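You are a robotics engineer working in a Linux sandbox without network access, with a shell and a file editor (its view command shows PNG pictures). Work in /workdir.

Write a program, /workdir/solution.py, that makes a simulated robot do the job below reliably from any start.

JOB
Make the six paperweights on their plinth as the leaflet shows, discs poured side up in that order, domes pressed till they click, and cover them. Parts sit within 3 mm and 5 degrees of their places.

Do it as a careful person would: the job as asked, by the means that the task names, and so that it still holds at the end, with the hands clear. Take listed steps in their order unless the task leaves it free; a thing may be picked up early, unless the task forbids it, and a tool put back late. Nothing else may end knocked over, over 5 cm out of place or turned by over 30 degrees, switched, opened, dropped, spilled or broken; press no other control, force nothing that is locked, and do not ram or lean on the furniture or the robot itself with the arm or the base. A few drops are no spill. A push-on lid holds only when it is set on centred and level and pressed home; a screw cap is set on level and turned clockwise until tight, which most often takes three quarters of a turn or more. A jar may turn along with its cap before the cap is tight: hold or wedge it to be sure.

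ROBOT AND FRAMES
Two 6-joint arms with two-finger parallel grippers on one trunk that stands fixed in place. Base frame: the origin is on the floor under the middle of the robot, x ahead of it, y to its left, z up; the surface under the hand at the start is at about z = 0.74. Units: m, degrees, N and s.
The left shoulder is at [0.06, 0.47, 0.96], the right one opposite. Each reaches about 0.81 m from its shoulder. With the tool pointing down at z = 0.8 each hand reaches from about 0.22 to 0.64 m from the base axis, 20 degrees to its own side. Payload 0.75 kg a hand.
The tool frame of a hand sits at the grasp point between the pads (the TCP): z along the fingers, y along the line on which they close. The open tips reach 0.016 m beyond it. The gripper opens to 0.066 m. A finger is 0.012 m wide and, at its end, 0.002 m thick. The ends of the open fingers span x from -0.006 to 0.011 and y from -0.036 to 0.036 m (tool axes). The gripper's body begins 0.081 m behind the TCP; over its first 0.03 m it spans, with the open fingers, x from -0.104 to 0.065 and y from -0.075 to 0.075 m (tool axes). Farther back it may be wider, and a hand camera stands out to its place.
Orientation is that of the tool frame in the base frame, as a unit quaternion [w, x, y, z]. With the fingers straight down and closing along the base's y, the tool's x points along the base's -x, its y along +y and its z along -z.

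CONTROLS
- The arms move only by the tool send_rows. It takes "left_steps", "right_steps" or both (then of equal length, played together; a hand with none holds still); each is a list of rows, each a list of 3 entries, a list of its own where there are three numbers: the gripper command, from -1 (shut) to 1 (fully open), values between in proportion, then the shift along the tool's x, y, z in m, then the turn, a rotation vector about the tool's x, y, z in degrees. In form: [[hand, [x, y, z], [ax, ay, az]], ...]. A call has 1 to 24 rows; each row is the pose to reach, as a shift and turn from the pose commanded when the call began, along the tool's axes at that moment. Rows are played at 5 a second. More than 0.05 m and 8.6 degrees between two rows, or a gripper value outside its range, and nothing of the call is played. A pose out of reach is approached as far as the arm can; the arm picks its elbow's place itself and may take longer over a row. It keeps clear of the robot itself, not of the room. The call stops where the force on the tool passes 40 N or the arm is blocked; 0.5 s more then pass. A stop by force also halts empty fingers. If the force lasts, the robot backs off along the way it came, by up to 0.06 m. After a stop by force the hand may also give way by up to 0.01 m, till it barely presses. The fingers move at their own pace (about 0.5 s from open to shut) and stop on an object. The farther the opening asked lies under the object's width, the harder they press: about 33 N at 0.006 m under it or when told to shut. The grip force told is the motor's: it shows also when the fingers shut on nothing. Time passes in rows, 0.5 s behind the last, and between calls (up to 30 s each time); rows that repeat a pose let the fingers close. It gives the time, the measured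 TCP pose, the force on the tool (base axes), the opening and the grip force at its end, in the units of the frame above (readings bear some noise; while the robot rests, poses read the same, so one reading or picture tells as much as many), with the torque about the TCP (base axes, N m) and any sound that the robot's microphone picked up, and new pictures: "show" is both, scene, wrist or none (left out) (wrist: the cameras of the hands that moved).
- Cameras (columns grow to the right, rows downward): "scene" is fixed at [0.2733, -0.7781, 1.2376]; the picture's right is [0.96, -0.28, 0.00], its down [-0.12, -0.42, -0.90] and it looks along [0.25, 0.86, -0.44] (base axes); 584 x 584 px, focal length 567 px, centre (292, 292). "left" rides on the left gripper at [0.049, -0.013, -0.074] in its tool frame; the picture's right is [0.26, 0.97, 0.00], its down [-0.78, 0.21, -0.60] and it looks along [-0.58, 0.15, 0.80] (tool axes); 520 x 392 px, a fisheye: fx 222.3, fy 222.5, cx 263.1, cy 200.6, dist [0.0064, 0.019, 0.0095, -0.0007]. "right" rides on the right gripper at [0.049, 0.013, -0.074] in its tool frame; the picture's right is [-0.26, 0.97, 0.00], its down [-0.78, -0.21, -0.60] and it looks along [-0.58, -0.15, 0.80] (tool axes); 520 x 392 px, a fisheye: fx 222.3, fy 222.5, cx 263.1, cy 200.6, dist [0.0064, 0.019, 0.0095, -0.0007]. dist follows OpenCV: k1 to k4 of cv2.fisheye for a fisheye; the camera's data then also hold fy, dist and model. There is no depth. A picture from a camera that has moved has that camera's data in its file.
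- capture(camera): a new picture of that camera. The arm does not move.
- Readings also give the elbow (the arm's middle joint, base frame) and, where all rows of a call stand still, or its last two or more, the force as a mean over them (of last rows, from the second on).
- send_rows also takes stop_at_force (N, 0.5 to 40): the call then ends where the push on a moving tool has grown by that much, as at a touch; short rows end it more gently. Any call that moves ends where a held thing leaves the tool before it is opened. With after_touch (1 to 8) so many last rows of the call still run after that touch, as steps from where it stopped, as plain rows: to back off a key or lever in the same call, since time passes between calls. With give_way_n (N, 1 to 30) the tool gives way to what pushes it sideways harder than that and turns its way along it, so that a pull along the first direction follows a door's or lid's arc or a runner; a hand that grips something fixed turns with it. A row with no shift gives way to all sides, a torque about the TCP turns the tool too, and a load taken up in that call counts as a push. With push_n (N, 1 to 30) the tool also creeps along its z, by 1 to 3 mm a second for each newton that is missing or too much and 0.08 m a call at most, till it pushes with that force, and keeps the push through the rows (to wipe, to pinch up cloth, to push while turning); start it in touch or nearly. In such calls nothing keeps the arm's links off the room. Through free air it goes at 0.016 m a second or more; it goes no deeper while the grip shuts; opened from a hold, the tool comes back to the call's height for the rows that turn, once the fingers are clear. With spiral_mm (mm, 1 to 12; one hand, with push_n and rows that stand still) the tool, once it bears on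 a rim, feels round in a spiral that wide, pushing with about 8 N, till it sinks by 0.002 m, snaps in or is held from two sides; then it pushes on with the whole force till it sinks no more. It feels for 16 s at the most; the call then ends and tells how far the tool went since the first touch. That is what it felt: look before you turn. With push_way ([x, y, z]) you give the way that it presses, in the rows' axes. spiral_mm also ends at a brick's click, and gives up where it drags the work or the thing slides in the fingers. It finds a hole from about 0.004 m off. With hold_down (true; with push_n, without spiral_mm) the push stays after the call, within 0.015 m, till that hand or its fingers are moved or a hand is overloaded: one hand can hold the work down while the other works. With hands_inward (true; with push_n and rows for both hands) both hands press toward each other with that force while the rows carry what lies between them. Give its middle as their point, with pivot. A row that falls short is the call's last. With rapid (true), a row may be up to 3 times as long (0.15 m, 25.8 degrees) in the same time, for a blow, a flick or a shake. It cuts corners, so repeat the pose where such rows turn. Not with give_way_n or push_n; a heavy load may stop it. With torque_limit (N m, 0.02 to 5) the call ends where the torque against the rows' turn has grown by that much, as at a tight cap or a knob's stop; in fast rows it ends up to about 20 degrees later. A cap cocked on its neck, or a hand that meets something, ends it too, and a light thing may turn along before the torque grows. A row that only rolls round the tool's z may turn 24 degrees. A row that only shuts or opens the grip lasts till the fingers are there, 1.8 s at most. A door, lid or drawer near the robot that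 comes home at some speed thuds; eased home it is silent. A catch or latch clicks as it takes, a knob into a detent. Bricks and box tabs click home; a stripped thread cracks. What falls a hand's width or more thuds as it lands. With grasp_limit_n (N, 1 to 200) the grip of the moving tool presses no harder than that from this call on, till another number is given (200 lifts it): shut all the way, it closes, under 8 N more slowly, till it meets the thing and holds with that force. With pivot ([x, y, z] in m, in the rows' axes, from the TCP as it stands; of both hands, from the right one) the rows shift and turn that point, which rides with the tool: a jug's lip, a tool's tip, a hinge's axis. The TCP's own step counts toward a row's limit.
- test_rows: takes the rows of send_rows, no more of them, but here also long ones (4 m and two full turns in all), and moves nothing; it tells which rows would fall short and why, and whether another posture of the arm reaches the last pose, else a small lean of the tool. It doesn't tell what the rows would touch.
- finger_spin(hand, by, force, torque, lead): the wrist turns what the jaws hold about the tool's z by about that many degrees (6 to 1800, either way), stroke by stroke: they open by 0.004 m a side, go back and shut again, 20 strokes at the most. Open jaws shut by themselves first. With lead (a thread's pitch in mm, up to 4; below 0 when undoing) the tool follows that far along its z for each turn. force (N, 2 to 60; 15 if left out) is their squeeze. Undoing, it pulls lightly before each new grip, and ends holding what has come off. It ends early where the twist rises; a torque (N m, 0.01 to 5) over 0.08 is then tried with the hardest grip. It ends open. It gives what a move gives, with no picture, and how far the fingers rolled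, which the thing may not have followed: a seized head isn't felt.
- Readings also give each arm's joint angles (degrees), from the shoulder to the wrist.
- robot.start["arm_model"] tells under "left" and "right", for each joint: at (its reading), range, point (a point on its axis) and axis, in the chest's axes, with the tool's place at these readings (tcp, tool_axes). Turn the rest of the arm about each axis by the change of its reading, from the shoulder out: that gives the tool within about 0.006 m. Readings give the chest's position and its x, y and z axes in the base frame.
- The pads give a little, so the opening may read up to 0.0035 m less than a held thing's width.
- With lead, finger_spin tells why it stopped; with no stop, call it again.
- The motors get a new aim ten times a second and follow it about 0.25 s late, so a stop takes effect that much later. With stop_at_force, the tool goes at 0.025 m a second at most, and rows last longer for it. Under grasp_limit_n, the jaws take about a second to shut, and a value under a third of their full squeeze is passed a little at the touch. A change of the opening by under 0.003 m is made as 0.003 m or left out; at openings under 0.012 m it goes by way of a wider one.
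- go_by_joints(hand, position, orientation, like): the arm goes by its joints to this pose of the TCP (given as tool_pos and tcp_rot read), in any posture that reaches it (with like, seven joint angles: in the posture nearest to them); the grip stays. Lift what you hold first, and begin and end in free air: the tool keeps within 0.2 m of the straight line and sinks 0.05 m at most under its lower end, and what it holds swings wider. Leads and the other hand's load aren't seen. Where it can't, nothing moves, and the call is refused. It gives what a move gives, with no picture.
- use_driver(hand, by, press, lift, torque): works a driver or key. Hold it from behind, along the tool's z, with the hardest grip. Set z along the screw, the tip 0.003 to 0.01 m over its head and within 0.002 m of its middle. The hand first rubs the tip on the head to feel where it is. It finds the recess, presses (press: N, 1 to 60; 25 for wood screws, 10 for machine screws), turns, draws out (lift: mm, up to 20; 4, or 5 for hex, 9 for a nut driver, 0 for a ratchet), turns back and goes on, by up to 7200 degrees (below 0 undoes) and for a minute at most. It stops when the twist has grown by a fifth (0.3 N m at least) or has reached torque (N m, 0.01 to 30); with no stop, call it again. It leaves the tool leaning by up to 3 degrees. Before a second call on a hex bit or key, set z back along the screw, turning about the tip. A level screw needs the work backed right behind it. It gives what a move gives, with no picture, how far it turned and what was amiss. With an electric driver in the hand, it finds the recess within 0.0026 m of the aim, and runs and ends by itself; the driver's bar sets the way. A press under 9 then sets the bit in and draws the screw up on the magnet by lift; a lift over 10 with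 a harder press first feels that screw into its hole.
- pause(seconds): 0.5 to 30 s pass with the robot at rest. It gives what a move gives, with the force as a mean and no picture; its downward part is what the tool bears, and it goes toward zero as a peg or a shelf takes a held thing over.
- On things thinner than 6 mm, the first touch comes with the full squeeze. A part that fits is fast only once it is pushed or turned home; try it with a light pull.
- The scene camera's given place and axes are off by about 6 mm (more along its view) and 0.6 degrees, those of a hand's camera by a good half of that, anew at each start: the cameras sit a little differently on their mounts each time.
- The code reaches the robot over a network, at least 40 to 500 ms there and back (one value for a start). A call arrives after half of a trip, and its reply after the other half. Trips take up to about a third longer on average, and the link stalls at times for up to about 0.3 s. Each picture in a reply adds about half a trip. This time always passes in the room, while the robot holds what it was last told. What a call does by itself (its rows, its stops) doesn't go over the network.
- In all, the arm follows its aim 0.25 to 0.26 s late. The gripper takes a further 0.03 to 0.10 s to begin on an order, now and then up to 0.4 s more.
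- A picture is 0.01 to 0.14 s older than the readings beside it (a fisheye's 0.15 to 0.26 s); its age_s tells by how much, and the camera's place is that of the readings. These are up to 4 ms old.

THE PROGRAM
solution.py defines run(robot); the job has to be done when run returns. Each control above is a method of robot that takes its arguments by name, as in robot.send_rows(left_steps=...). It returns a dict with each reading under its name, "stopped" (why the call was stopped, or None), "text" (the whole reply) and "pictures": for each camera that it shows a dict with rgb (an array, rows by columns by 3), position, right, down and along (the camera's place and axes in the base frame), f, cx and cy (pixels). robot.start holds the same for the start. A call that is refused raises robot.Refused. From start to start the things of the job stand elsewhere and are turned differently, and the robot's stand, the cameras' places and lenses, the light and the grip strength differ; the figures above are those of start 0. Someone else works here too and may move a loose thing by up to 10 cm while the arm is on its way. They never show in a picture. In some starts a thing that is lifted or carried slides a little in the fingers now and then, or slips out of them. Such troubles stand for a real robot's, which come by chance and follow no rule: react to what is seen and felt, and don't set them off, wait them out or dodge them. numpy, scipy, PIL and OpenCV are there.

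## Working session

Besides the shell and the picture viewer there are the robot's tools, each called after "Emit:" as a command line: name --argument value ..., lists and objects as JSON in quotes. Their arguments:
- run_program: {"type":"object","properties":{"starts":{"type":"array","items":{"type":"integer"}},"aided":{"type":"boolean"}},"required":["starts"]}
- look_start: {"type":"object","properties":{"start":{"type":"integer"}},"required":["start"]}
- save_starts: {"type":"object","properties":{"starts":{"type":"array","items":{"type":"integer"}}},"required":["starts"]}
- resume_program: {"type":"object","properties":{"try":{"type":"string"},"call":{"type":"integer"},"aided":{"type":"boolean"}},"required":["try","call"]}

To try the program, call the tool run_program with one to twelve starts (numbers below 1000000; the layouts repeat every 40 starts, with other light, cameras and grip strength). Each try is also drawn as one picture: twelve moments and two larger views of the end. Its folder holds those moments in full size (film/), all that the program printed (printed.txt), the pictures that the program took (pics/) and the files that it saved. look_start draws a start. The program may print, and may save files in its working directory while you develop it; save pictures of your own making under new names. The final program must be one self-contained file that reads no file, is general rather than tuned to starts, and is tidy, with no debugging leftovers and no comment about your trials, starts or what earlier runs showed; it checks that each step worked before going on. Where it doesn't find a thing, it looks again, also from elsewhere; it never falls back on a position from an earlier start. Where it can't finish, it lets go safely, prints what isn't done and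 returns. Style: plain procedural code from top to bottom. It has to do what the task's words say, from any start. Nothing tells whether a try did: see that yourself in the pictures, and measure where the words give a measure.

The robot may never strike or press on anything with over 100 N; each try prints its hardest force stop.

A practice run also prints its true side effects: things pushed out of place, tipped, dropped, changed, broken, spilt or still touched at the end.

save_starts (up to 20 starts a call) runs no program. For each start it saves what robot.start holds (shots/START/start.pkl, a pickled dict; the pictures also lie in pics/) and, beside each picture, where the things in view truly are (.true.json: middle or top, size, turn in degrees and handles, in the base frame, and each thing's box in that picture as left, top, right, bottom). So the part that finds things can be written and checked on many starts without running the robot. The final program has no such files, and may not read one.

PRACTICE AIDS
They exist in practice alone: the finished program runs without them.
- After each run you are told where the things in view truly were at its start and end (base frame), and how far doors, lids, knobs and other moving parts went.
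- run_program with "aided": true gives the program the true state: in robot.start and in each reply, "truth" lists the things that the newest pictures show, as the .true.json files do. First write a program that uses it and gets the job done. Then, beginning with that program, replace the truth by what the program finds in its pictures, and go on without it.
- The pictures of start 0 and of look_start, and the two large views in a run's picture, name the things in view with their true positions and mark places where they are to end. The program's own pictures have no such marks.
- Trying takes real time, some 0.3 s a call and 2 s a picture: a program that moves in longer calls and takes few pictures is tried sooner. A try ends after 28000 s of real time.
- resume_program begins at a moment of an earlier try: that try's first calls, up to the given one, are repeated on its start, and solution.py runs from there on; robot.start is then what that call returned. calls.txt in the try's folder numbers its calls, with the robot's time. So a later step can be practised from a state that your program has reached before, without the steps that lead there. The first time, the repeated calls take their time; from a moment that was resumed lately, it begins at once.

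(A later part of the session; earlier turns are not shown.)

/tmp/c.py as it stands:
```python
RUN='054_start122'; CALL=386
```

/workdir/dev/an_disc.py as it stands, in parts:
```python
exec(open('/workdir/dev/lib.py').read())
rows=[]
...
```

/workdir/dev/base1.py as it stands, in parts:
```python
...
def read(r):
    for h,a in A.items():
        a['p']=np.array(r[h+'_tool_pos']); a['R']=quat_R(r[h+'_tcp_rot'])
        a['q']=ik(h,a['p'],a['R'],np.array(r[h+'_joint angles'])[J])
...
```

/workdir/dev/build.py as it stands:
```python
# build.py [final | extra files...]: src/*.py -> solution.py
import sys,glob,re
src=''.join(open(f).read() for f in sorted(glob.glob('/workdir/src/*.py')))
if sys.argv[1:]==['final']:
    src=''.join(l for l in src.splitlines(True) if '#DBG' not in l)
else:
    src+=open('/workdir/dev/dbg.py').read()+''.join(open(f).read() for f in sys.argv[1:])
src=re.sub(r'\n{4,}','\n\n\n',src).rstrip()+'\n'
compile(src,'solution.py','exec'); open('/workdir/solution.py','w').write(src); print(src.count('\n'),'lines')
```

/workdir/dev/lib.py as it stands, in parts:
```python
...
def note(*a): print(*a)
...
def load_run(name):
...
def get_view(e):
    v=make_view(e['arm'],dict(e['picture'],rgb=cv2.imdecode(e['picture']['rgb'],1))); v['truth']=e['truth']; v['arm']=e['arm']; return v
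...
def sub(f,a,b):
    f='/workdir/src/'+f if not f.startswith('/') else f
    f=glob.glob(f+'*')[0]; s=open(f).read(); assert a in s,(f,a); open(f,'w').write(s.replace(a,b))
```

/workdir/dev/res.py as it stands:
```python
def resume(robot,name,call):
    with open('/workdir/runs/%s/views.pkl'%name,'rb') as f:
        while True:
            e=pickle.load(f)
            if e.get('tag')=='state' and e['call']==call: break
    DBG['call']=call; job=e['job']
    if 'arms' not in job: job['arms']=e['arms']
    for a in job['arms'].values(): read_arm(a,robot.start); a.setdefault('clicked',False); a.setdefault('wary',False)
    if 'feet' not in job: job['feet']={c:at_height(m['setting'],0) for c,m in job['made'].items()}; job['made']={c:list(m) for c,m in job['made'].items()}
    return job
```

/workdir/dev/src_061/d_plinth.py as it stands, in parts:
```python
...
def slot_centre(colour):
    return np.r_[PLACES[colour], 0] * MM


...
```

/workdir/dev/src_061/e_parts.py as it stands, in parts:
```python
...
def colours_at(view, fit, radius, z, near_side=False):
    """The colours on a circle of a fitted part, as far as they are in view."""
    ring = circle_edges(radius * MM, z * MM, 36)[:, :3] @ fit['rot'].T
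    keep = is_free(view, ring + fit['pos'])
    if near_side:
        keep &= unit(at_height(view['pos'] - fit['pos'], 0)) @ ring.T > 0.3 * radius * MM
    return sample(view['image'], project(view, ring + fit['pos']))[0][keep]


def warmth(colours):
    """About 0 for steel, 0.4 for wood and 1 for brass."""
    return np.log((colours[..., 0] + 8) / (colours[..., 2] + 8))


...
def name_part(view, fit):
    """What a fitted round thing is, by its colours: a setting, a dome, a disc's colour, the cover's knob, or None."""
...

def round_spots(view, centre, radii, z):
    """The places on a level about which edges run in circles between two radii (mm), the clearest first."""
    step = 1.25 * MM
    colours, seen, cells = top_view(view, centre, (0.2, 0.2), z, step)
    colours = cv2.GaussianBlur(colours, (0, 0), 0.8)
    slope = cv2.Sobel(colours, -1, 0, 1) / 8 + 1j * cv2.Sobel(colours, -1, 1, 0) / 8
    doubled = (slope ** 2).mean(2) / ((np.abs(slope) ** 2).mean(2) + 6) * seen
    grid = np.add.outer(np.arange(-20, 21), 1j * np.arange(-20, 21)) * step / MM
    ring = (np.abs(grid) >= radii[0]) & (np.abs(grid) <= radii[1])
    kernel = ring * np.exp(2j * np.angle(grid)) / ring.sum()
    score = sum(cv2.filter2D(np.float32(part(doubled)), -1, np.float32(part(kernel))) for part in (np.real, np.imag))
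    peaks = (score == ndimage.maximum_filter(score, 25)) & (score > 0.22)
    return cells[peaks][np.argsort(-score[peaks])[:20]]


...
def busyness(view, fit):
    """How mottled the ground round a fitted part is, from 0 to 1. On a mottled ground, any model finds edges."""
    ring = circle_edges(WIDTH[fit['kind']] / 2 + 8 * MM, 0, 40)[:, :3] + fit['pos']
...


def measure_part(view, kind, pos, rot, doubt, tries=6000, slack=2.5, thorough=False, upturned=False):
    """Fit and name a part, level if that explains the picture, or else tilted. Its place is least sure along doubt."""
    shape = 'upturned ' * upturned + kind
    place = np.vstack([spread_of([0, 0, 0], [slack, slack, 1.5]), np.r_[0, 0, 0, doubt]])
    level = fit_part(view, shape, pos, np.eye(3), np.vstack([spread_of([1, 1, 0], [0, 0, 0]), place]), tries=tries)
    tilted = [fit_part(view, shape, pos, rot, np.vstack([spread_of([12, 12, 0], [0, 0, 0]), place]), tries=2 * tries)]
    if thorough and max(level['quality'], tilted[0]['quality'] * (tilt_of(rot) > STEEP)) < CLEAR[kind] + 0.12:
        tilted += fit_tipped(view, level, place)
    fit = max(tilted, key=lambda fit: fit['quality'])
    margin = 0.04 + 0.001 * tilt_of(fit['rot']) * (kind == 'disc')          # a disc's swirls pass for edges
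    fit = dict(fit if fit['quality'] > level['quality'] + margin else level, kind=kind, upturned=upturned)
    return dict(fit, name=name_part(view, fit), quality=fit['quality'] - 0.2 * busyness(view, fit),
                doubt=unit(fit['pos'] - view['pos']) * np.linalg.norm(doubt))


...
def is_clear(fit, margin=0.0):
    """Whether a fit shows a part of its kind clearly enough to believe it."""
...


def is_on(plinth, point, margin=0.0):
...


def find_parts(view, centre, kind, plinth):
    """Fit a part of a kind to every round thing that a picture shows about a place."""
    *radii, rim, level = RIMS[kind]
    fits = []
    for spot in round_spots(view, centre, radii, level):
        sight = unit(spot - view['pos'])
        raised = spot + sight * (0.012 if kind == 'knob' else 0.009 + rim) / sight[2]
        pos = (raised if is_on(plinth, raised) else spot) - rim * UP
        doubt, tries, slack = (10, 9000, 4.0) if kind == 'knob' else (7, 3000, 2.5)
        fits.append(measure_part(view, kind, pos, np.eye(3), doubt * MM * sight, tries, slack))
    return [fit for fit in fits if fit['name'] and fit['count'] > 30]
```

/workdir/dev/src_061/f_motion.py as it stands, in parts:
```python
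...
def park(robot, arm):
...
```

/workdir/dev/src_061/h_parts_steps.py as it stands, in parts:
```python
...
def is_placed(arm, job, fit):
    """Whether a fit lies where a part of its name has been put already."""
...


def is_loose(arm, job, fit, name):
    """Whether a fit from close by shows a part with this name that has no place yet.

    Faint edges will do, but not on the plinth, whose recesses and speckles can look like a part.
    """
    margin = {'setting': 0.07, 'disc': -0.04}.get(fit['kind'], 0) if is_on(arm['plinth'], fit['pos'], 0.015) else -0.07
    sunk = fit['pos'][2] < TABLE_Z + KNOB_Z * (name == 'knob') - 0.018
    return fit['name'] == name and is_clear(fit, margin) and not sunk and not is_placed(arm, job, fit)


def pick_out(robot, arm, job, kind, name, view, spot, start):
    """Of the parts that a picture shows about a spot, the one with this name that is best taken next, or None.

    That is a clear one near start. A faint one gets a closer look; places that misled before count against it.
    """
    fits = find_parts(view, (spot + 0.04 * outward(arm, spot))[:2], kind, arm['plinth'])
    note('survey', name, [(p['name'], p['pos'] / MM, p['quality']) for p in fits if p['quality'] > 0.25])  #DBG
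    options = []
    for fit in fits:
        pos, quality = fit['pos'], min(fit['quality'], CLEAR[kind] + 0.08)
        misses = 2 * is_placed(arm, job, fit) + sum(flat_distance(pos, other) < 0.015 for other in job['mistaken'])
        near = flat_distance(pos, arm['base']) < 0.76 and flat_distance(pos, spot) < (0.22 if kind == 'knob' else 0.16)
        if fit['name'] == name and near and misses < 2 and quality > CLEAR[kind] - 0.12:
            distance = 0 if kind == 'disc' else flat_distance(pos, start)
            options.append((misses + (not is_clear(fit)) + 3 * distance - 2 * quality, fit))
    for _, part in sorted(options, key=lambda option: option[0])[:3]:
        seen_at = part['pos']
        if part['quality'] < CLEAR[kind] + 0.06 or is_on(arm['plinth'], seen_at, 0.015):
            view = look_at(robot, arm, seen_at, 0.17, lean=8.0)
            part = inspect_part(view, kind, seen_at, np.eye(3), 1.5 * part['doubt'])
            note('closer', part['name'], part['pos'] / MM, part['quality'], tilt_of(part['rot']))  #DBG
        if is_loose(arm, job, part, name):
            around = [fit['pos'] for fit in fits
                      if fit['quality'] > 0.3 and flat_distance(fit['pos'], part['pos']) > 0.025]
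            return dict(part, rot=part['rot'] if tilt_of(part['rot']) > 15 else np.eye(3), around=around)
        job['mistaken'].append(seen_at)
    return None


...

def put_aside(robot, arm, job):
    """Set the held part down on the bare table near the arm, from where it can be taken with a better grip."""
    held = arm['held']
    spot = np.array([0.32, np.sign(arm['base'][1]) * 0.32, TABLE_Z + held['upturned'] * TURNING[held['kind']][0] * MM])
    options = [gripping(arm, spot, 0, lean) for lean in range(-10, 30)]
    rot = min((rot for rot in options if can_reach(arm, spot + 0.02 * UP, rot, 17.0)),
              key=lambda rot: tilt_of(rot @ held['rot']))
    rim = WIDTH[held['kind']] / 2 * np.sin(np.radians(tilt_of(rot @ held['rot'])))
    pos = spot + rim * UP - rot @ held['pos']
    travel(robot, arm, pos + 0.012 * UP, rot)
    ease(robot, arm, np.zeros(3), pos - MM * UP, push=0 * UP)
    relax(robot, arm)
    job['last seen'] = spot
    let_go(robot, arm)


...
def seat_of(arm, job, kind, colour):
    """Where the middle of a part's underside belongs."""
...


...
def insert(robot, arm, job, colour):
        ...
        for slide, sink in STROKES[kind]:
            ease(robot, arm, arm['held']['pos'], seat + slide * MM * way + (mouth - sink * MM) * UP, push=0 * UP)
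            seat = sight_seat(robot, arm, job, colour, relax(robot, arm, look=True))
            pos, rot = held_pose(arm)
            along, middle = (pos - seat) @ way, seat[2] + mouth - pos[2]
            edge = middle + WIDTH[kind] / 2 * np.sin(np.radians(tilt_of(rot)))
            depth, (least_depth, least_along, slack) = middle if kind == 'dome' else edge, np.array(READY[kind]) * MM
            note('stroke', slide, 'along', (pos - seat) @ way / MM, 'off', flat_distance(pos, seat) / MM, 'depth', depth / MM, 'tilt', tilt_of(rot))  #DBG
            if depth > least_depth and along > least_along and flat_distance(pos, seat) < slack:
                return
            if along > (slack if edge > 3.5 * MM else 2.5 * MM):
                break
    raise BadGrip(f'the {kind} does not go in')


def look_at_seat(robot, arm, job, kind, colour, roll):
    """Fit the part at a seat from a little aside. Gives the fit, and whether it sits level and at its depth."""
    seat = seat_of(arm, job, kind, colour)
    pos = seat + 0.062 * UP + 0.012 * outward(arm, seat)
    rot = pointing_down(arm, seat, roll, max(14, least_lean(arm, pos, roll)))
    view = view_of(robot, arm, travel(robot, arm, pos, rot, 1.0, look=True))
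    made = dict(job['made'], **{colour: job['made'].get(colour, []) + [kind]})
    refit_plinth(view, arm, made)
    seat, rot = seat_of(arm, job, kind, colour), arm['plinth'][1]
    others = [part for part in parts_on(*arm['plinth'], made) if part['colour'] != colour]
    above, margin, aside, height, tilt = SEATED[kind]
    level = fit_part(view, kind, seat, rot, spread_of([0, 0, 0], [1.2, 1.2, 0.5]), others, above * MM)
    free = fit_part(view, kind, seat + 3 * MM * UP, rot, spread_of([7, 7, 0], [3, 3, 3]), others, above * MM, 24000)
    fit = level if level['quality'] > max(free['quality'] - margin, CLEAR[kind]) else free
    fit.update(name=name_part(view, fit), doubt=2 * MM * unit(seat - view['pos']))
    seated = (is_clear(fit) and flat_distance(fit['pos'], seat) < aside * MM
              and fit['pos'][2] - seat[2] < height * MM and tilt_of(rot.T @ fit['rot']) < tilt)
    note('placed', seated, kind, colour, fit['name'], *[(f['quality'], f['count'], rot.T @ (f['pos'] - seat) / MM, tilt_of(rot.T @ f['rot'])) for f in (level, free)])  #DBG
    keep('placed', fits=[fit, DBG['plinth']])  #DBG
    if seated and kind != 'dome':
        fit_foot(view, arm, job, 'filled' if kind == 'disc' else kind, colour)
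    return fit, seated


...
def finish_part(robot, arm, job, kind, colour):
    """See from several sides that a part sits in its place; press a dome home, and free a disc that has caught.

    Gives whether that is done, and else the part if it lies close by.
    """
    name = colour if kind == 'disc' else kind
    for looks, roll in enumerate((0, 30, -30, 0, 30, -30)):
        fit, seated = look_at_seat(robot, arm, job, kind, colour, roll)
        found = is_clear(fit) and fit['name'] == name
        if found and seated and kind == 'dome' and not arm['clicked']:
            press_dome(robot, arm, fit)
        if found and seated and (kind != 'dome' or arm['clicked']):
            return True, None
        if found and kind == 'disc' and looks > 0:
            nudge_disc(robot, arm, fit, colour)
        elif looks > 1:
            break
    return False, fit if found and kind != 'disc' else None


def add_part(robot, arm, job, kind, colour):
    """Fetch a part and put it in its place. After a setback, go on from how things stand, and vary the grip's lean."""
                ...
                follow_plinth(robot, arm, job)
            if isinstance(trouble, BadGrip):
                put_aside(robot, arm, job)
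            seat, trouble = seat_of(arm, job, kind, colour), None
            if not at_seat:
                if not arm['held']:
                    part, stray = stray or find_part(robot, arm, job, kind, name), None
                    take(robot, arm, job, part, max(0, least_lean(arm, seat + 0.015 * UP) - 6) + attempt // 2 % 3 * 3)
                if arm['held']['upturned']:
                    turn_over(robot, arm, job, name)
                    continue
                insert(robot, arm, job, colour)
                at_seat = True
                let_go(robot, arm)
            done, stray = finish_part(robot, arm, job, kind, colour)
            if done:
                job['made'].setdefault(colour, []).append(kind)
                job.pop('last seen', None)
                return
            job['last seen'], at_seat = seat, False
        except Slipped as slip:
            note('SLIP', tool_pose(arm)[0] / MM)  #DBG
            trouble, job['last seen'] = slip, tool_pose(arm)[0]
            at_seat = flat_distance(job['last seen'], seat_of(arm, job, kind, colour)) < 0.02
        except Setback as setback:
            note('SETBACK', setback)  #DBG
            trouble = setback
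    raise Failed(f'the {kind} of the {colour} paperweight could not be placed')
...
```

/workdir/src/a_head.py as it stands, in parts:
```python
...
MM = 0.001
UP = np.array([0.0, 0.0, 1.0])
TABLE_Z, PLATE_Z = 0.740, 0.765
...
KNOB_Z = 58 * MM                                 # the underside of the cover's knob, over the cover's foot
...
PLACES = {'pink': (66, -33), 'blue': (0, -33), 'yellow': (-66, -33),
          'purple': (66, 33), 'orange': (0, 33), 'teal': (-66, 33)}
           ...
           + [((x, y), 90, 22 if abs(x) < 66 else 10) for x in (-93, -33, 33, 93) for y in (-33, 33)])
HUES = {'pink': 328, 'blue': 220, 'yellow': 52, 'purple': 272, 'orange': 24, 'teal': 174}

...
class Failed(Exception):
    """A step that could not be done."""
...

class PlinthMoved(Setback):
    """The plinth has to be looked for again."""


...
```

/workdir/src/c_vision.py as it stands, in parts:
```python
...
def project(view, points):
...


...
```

```bash
cd /workdir; python3 - <<'E'
exec(open('/workdir/dev/lib.py').read())
sub('e_','''    """The colours on a circle of a fitted part, as far as they are in view."""''','''    """The colours on a circle of a fitted part, less the picture's cast, as far as they are in view."""''')
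sub('e_','''project(view, ring + fit['pos']))[0][keep]
''','''project(view, ring + fit['pos']))[0][keep] / view['cast']
''')
sub('e_','''def round_spots(''','''def is_bare(view, fit):
    """Whether a fit's middle has the colour of the ground round it, as an empty recess has."""
    middle, ground = colours_at(view, fit, 10, 15), colours_at(view, fit, 26, 3.4)
    if min(len(middle), len(ground)) < 6:
        return False
    middle, ground = np.median(middle, 0), np.median(ground, 0)
    return abs(warmth(ground) - warmth(middle)) < 0.08 and abs(np.log(ground.mean() / middle.mean())) < 0.2


def round_spots(''')
sub('e_','''    return dict(fit, name=name_part(view, fit), quality=fit['quality'] - 0.2 * busyness(view, fit),
                doubt=''','''    return dict(fit, name=name_part(view, fit), quality=fit['quality'] - 0.2 * busyness(view, fit),
                bare=kind == 'setting' and is_bare(view, fit), doubt=''')
sub('e_','''    return [fit for fit in fits if fit['name'] and fit['count'] > 30]''','''    return [fit for fit in fits if fit['name'] and fit['count'] > 30 and not (fit['bare'] and is_on(plinth, fit['pos']))]''')
sub('a_',"HUES = {'pink': 328, 'blue': 220, 'yellow': 52, 'purple': 272, 'orange': 24, 'teal': 174}","HUES = {'pink': 334, 'blue': 219, 'yellow': 51, 'purple': 274, 'orange': 25, 'teal': 174}")
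sub('a_','''class PlinthMoved(''','''class Blocked(BadGrip):
    """Something lies in the held part's place."""


class PlinthMoved(''')
s=open('/workdir/src/h_parts_steps.py').read()
a=s.index('def is_loose'); b=s.index('def pick_out')
s=s[:a]+'''def is_loose(arm, job, fit, name):
    """Whether a fit from close by shows a part with this name that has no place yet.

    Faint edges will do, but not on the plinth's rim, whose speckles can look like a part.
    """
    on_plate = is_on(arm['plinth'], fit['pos'], -0.03)
    on_rim = is_on(arm['plinth'], fit['pos'], 0.015) and not on_plate
    margin = {'setting': 0.07, 'disc': -0.04}.get(fit['kind'], 0) if on_rim else -0.07
    empty = fit['pos'][2] < TABLE_Z + KNOB_Z * (name == 'knob') - 0.018 or on_plate and fit['bare']
    return fit['name'] == name and is_clear(fit, margin) and not empty and not is_placed(arm, job, fit)


'''+s[b:]
open('/workdir/src/h_parts_steps.py','w').write(s)
sub('h_','def put_aside(robot, arm, job):','def put_aside(robot, arm, job, y=0.32):')
sub('h_',"np.sign(arm['base'][1]) * 0.32, TABLE_Z","np.sign(arm['base'][1]) * y, TABLE_Z")
sub('h_','''            if depth > least_depth and along''','''            if depth < -5 * MM:
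                raise Blocked(f'something lies in the place of the {kind}')
            if depth > least_depth and along''')
sub('h_','''    note('placed', seated''','''    if kind == 'setting' and not seated and is_bare(view, fit):
        fit['name'] = None
    note('placed', seated''')
sub('h_','''        elif looks > 1:
            break
''','''        elif looks > 1 and seated and kind == 'disc':
            raise Failed(f'a {fit["name"]} disc lies in the place of the {colour} one')
        elif looks > 1:
            break
''')
sub('h_','''                put_aside(robot, arm, job)
            seat, trouble = seat_of(arm, job, kind, colour), None
            if not at_seat:
''','''                at_seat = isinstance(trouble, Blocked)
                put_aside(robot, arm, job, 0.25 if at_seat else 0.32)
            seat, trouble = seat_of(arm, job, kind, colour), None
            if stray or not at_seat:
''')
sub('h_','''                if arm['held']['upturned']:
                    turn_over''','''                at_seat = False
                if arm['held']['upturned']:
                    turn_over''')
sub('h_',"job['last seen'], at_seat = seat, False","job['last seen'], at_seat = seat, bool(stray)")
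E
grep -h " stroke " runs/05[4-7]*/log.txt runs/061_start1{6[0-46-9],7?}/log.txt | awk '{for(i=1;i<NF;i++) if($i=="depth") print $(i+1)}' | sort -n | head -20 | tr '\n' ' '; python3 dev/lint.py 120; sed -n '/^def finish_part/,/^def follow_plinth/p' src/h_parts_steps.py
```

```text
-2.6 -1.9 -0.795 -0.304 -0.297 -0.102 -0.0719 -0.0328 0.0432 0.101 0.128 0.15 0.221 0.332 0.45 0.49 0.498 0.523 0.68 0.779 shadows fit_edges keep
shadows colours_at keep
shadows pattern keep
shadows follow run
unused local keep_view view
UNDEFINED keep_view pickle
UNDEFINED keep pickle
18 long [(725, 128), (864, 235), (865, 149), (1231, 225), (1317, 124), (1342, 152), (1348, 122), (1389, 129), (1399, 154), (1424, 172), (1446, 181), (1459, 138), (1556, 181), (1571, 162), (1595, 165), (1780, 131), (1787, 185), (1794, 163)]
def finish_part(robot, arm, job, kind, colour):
    """See from several sides that a part sits in its place; press a dome home, and free a disc that has caught.

    Gives whether that is done, and else the part if it lies close by.
    """
    name = colour if kind == 'disc' else kind
    for looks, roll in enumerate((0, 30, -30, 0, 30, -30)):
        fit, seated = look_at_seat(robot, arm, job, kind, colour, roll)
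        found = is_clear(fit) and fit['name'] == name
        if found and seated and kind == 'dome' and not arm['clicked']:
            press_dome(robot, arm, fit)
        if found and seated and (kind != 'dome' or arm['clicked']):
            return True, None
        if found and kind == 'disc' and looks > 0:
            nudge_disc(robot, arm, fit, colour)
        elif looks > 1 and seated and kind == 'disc':
            raise Failed(f'a {fit["name"]} disc lies in the place of the {colour} one')
        elif looks > 1:
            break
    return False, fit if found and kind != 'disc' else None


def add_part(robot, arm, job, kind, colour):
    """Fetch a part and put it in its place. After a setback, go on from how things stand, and vary the grip's lean."""
    name = colour if kind == 'disc' else kind
    job['mistaken'], job['in the way'], trouble, at_seat, stray = [], [], None, False, None
    for attempt in range(14):
        note('=====', kind, colour)  #DBG
        keep('state', job=job, kind=kind, colour=colour, call=DBG['call'])  #DBG
        try:
            if isinstance(trouble, PlinthMoved):
                follow_plinth(robot, arm, job)
            if isinstance(trouble, BadGrip):
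                at_seat = isinstance(trouble, Blocked)
                put_aside(robot, arm, job, 0.25 if at_seat else 0.32)
            seat, trouble = seat_of(arm, job, kind, colour), None
            if stray or not at_seat:
                if not arm['held']:
                    part, stray = stray or find_part(robot, arm, job, kind, name), None
                    take(robot, arm, job, part, max(0, least_lean(arm, seat + 0.015 * UP) - 6) + attempt // 2 % 3 * 3)
                at_seat = False
                if arm['held']['upturned']:
                    turn_over(robot, arm, job, name)
                    continue
                insert(robot, arm, job, colour)
                at_seat = True
                let_go(robot, arm)
            done, stray = finish_part(robot, arm, job, kind, colour)
            if done:
                job['made'].setdefault(colour, []).append(kind)
                job.pop('last seen', None)
                return
            job['last seen'], at_seat = seat, bool(stray)
        except Slipped as slip:
            note('SLIP', tool_pose(arm)[0] / MM)  #DBG
            trouble, job['last seen'] = slip, tool_pose(arm)[0]
            at_seat = flat_distance(job['last seen'], seat_of(arm, job, kind, colour)) < 0.02
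        except Setback as setback:
            note('SETBACK', setback)  #DBG
            trouble = setback
    raise Failed(f'the {kind} of the {colour} paperweight could not be placed')


def follow_plinth(robot, arm, job):
```

```bash
cd /workdir; python3 - <<'E'
exec(open('/workdir/dev/lib.py').read())
sub('h_',"            if stray or not at_seat:","            if stray or arm['held'] or not at_seat:")
sub('h_',"elif looks > 1 and seated and kind == 'disc':","elif looks > 1 and seated and kind == 'disc' and is_clear(fit, 0.18):")
sub('e_','''    return [fit for fit in fits if fit['name'] and fit['count'] > 30 and not (fit['bare'] and is_on(plinth, fit['pos']))]''','''    fits = [fit for fit in fits if fit['name'] and fit['count'] > 30]
    return [fit for fit in fits if not (fit['bare'] and is_on(plinth, fit['pos']))]''')
E
cat > /tmp/t10.py <<'E'
exec(open('/workdir/dev/lib.py').read())
from multiprocessing import Pool
def one(d):
    name=os.path.basename(d); V,K=load_run(name); out=[]; want=None
    for k in K:
        if k['tag']=='state': want=(k['kind'],k['colour']); made=k['job']['made']
        if want and k['tag'] in('hover','placed'):
            f=dict(k.get('fit') or k['fits'][0]); v=get_view(V[k['n']]); old=f['name']
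            new=name_part(v,f)
            if new!=old: print(name,k['n'],k['tag'],want,old,'->',new,'%.2f'%f['quality'])
            if f['kind']=='disc' and f['quality']>0.58 and 'tone' in f: out.append((new,k['tag'],f['tone'][1]))
            if want[0]=='disc' and k['tag']=='placed':
                p=k['fits'][1]
                for c in PLACES:
                    if 'disc' not in made[c] and c!=want[1]:
                        g=dict(kind='disc',pos=p['pos']+p['rot']@slot_centre(c)+5*MM*UP,rot=np.eye(3))
                        n=name_part(v,g)
                        if 'tone' in g: out.append(('empty',n,g['tone'][1]))
    return out
ds=[d for d in sorted(glob.glob('/workdir/runs/0[5-6]?_start*')) if os.path.exists(d+'/views.pkl')]
with Pool(2) as p: R=sum(p.map(one,ds),[])
for key in sorted({(str(r[0]),str(r[1])) for r in R}):
    x=[r[2] for r in R if (str(r[0]),str(r[1]))==key]; print(key,len(x),np.round(np.percentile(x,[0,5,50,95,100]),2))
E
time OMP_NUM_THREADS=1 OPENBLAS_NUM_THREADS=1 python3 /tmp/t10.py
```

```text
061_start168 65 hover ('disc', 'pink') pink -> purple 0.71
('blue', 'hover') 54 [0.49 0.53 0.63 0.76 0.78]
('blue', 'placed') 55 [0.66 0.67 0.74 0.78 0.79]
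('empty', 'None') 668 [0.01 0.03 0.07 0.11 0.14]
('orange', 'hover') 53 [0.56 0.64 0.74 0.82 0.84]
('orange', 'placed') 51 [0.76 0.77 0.85 0.91 0.92]
('pink', 'hover') 69 [0.4  0.47 0.54 0.62 0.63]
('pink', 'placed') 58 [0.53 0.57 0.67 0.7  0.71]
('purple', 'hover') 88 [0.29 0.42 0.48 0.58 0.62]
('purple', 'placed') 55 [0.44 0.46 0.55 0.59 0.62]
('teal', 'hover') 52 [0.47 0.51 0.63 0.74 0.78]
('teal', 'placed') 51 [0.59 0.64 0.77 0.82 0.82]
('yellow', 'hover') 57 [0.44 0.61 0.72 0.85 0.92]
('yellow', 'placed') 54 [0.79 0.86 0.91 0.93 0.93]
real	0m29.412s
user	0m44.467s
sys	0m3.150s
```

```bash
cd /workdir; cat > dev/exp31.py <<'E'
def run(robot):
    job = resume(robot, RUN, CALL)
    arm = job['arms']['left']
    job.pop('last seen', None)
    for colour in ('pink', 'blue'):
        add_part(robot, arm, job, 'setting', colour)
    park(robot, arm)
E
echo "RUN='061_start165'; CALL=55" > /tmp/c.py; python3 dev/build.py dev/res.py /tmp/c.py dev/exp31.py
```

```text
1849 lines
```

Emit:
resume_program --try "061_start165" --call 55

```text
start 165: the program ran to its end; ended at 258 s after 56 calls; force stops 1, the hardest at 40 N; side effects: none; picture: runs/062_start165/film.png
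truly, at the start (base frame, m): slate plinth middle [0.45, -0.015, 0.752], turned 7.0 degrees; metal setting middle [0.426, 0.266, 0.758], turned -25.0 degrees; teal poured disc middle [0.44, -0.307, 0.759], turned -90.0 degrees; metal setting middle [0.407, 0.195, 0.756], turned -1.0 degrees; orange poured disc middle [0.498, -0.307, 0.759], turned -90.0 degrees; metal setting middle [0.525, 0.274, 0.758], turned -90.0 degrees; purple poured disc middle [0.44, -0.183, 0.759], turned -90.0 degrees; metal setting middle [0.525, 0.202, 0.758], turned -90.0 degrees; yellow poured disc middle [0.498, -0.245, 0.759], turned -90.0 degrees; metal setting middle [0.592, 0.256, 0.758], turned -111.0 degrees; blue poured disc middle [0.498, -0.183, 0.759], turned -90.0 degrees; metal setting middle [0.622, 0.174, 0.758], turned 145.0 degrees; pink poured disc middle [0.44, -0.245, 0.759], turned -90.0 degrees; clear cover middle [0.623, -0.245, 0.784], turned -90.0 degrees; glass dome middle [0.417, 0.423, 0.76], turned -101.0 degrees; glass dome middle [0.453, 0.346, 0.76], turned -90.0 degrees
truly, at the end (base frame, m): slate plinth middle [0.347, 0.005, 0.752], turned 4.0 degrees; metal setting middle [0.278, 0.034, 0.77], turned -117.0 degrees; teal poured disc middle [0.44, -0.307, 0.759], turned -90.0 degrees; metal setting middle [0.322, 0.247, 0.749], turned -54.0 degrees; orange poured disc middle [0.498, -0.307, 0.759], turned -90.0 degrees; metal setting middle [0.525, 0.274, 0.758], turned -90.0 degrees; purple poured disc middle [0.44, -0.183, 0.759], turned -90.0 degrees; metal setting middle [0.343, 0.039, 0.77], turned -117.0 degrees; yellow poured disc middle [0.498, -0.245, 0.759], turned -90.0 degrees; metal setting middle [0.592, 0.256, 0.758], turned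 -111.0 degrees; blue poured disc middle [0.498, -0.183, 0.759], turned -90.0 degrees; metal setting middle [0.622, 0.174, 0.758], turned 145.0 degrees; pink poured disc middle [0.44, -0.245, 0.759], turned -90.0 degrees; clear cover middle [0.623, -0.245, 0.784], turned -90.0 degrees; glass dome middle [0.417, 0.423, 0.76], turned -101.0 degrees; glass dome middle [0.453, 0.346, 0.76], turned -90.0 degrees
```

```bash
cd /workdir; grep -v "   miss\|   plinth\|   foot" runs/062_start165/log.txt | cut -c1-220
```

```text
c55 v-1 ===== setting pink
c56 v0 survey setting ((dome [446.3 353.3 755.0] 0.553) (dome [591.7 359.1 743.8] 0.461) (dome [517.5 355.3 751.1] 0.474) (setting [401.6 201.6 739.6] 0.444) (setting [522.4 213.2 747.2] 0.441) (setting [592.0 269.0 740.
c57 v1 hover setting  0.546 177 [6.12 2.51 7.90] [407.7 204.1 747.5] tilt 19.7 (1.55e-15 -0) (0.0221 0.106 0.546 0.838)
c58 v2 hover setting  0.357 190 [0.65 -0.87 0.28] [408.4 203.3 747.7] tilt 25.1 (30.0 15.5) (0.103 0.197 0.357 0.441)
c59 v3 hover setting  0.439 190 [-0.28 1.12 -0.75] [408.1 204.4 747.0] tilt 21.5 (30.5 17.2) (0.105 0.184 0.439 0.46)
c60 v4 hover setting  0.383 190 [-0.90 -0.49 0.89] [407.2 203.9 747.9] tilt 19.8 (45.6 15.2) (0.0369 0.122 0.383 0.455)
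c63 v4 shut [-1.32 -1.54 0.42] 40.6 plan [4.46 1.64 21.8]
c64 v5    held 0.404 184 [4.22 0.38 21.8] tilt [-0.47 8.81 0.09]
c64 v5 gap setting pink [2.78 -1.82 24.9]
c70 v5 start 10.0 (-0.242 12.9) [6.58 -2.86 19.3]
c71 v5 REPLY stopped in row 4 (left hand): the force on the tool passed its limit at 40 N (the readings are from after the stop); the commanded pose is now the measured one (stopped in row 4 (left hand): the force on the
c73 v6    held 0.439 184 [4.67 0.80 20.1] tilt [2.93 1.09 -0.66]
c73 v6 gap setting pink [8.49 -2.44 20.3]
c73 v6 stroke 3 along -8.5 off 8.8 depth -15.8 tilt 3.2
c73 v6 SETBACK something lies in the place of the setting
c73 v6 ===== setting pink
c74 v6 ANCHOR left [0.01 0.03 -0.14 -0.08 0.16 -0.08]
c81 v7 placed False setting pink setting (0.45 169 [-2.32 0.30 -0.26] 1.91e-06) (0.565 170 [-3.85 -0.44 2.28] 6.0)
c82 v8 placed False setting pink setting (0.405 173 [-2.19 0.08 -0.52] 2.09e-06) (0.547 172 [-3.28 -1.03 2.72] 5.0)
c83 v9 placed False setting pink setting (0.45 157 [-2.09 0.46 -0.52] 1.91e-06) (0.583 164 [-3.78 -0.45 2.22] 5.6)
c83 v9 ===== setting pink
c84 v10 hover setting  0.364 190 [0.93 1.14 -0.47] [284.4 42.3 762.5] tilt 7.9 (59.9 3.0) (0.0417 0.101 0.364 0.471)
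c88 v10 shut [0.17 0.02 0.52] 40.6 plan [2.99 0.46 21.7]
c89 v11    held 0.422 184 [2.60 0.33 21.2] tilt [0.49 9.21 -0.13]
c89 v11 gap setting pink [3.37 -0.40 25.5]
c90 v11 start 10.0 (0.0268 11.8) [2.56 0.53 9.31]
c93 v12    held 0.4 185 [3.89 0.40 20.9] tilt [-0.52 3.19 0.05]
c93 v12 gap setting pink [-1.29 0.21 2.18]
c93 v12 stroke 3 along 1.3 off 1.3 depth 2.4 tilt 3.2
c96 v13 placed True setting pink setting (0.56 171 [0.33 -0.89 -0.27] 2.09e-06) (0.556 171 [0.24 -1.06 -0.09] 0.737)
c96 v13 ===== setting blue
c97 v14 survey setting ((dome [446.0 353.1 756.4] 0.535) (dome [591.6 359.4 744.4] 0.449) (dome [517.6 355.9 749.9] 0.454) (setting [523.0 212.9 745.5] 0.457) (setting [513.0 284.2 748.2] 0.334) (setting [589.9 268.9 743
c98 v15 hover setting  0.466 190 [0.89 -1.10 3.27] [523.9 211.8 748.8] tilt 0.923 (6.92e-15 -0) (0.0225 0.0898 0.466 0.47)
c102 v15 shut [-1.13 -0.49 0.13] 40.9 plan [4.30 0.57 21.8]
c103 v16    held 0.402 185 [2.66 0.36 21.0] tilt [1.00 9.91 -0.17]
c103 v16 gap setting blue [3.76 -0.36 25.9]
c104 v16 start 10.0 (0.145 10.7) [3.26 0.14 9.97]
c107 v17    held 0.36 185 [3.50 0.39 20.9] tilt [-0.14 9.16 -0.15]
c107 v17 gap setting blue [-1.12 -0.38 1.76]
c107 v17 stroke 3 along 1.1 off 1.2 depth 5.0 tilt 9.2
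c110 v18 placed True setting blue setting (0.526 171 [0.78 -1.05 -0.29] 1.48e-06) (0.533 171 [0.67 -1.43 -0.13] 1.5)
```

```bash
cd /workdir
python3 dev/build.py; cp -r src dev/src_063
```

```text
1831 lines
```

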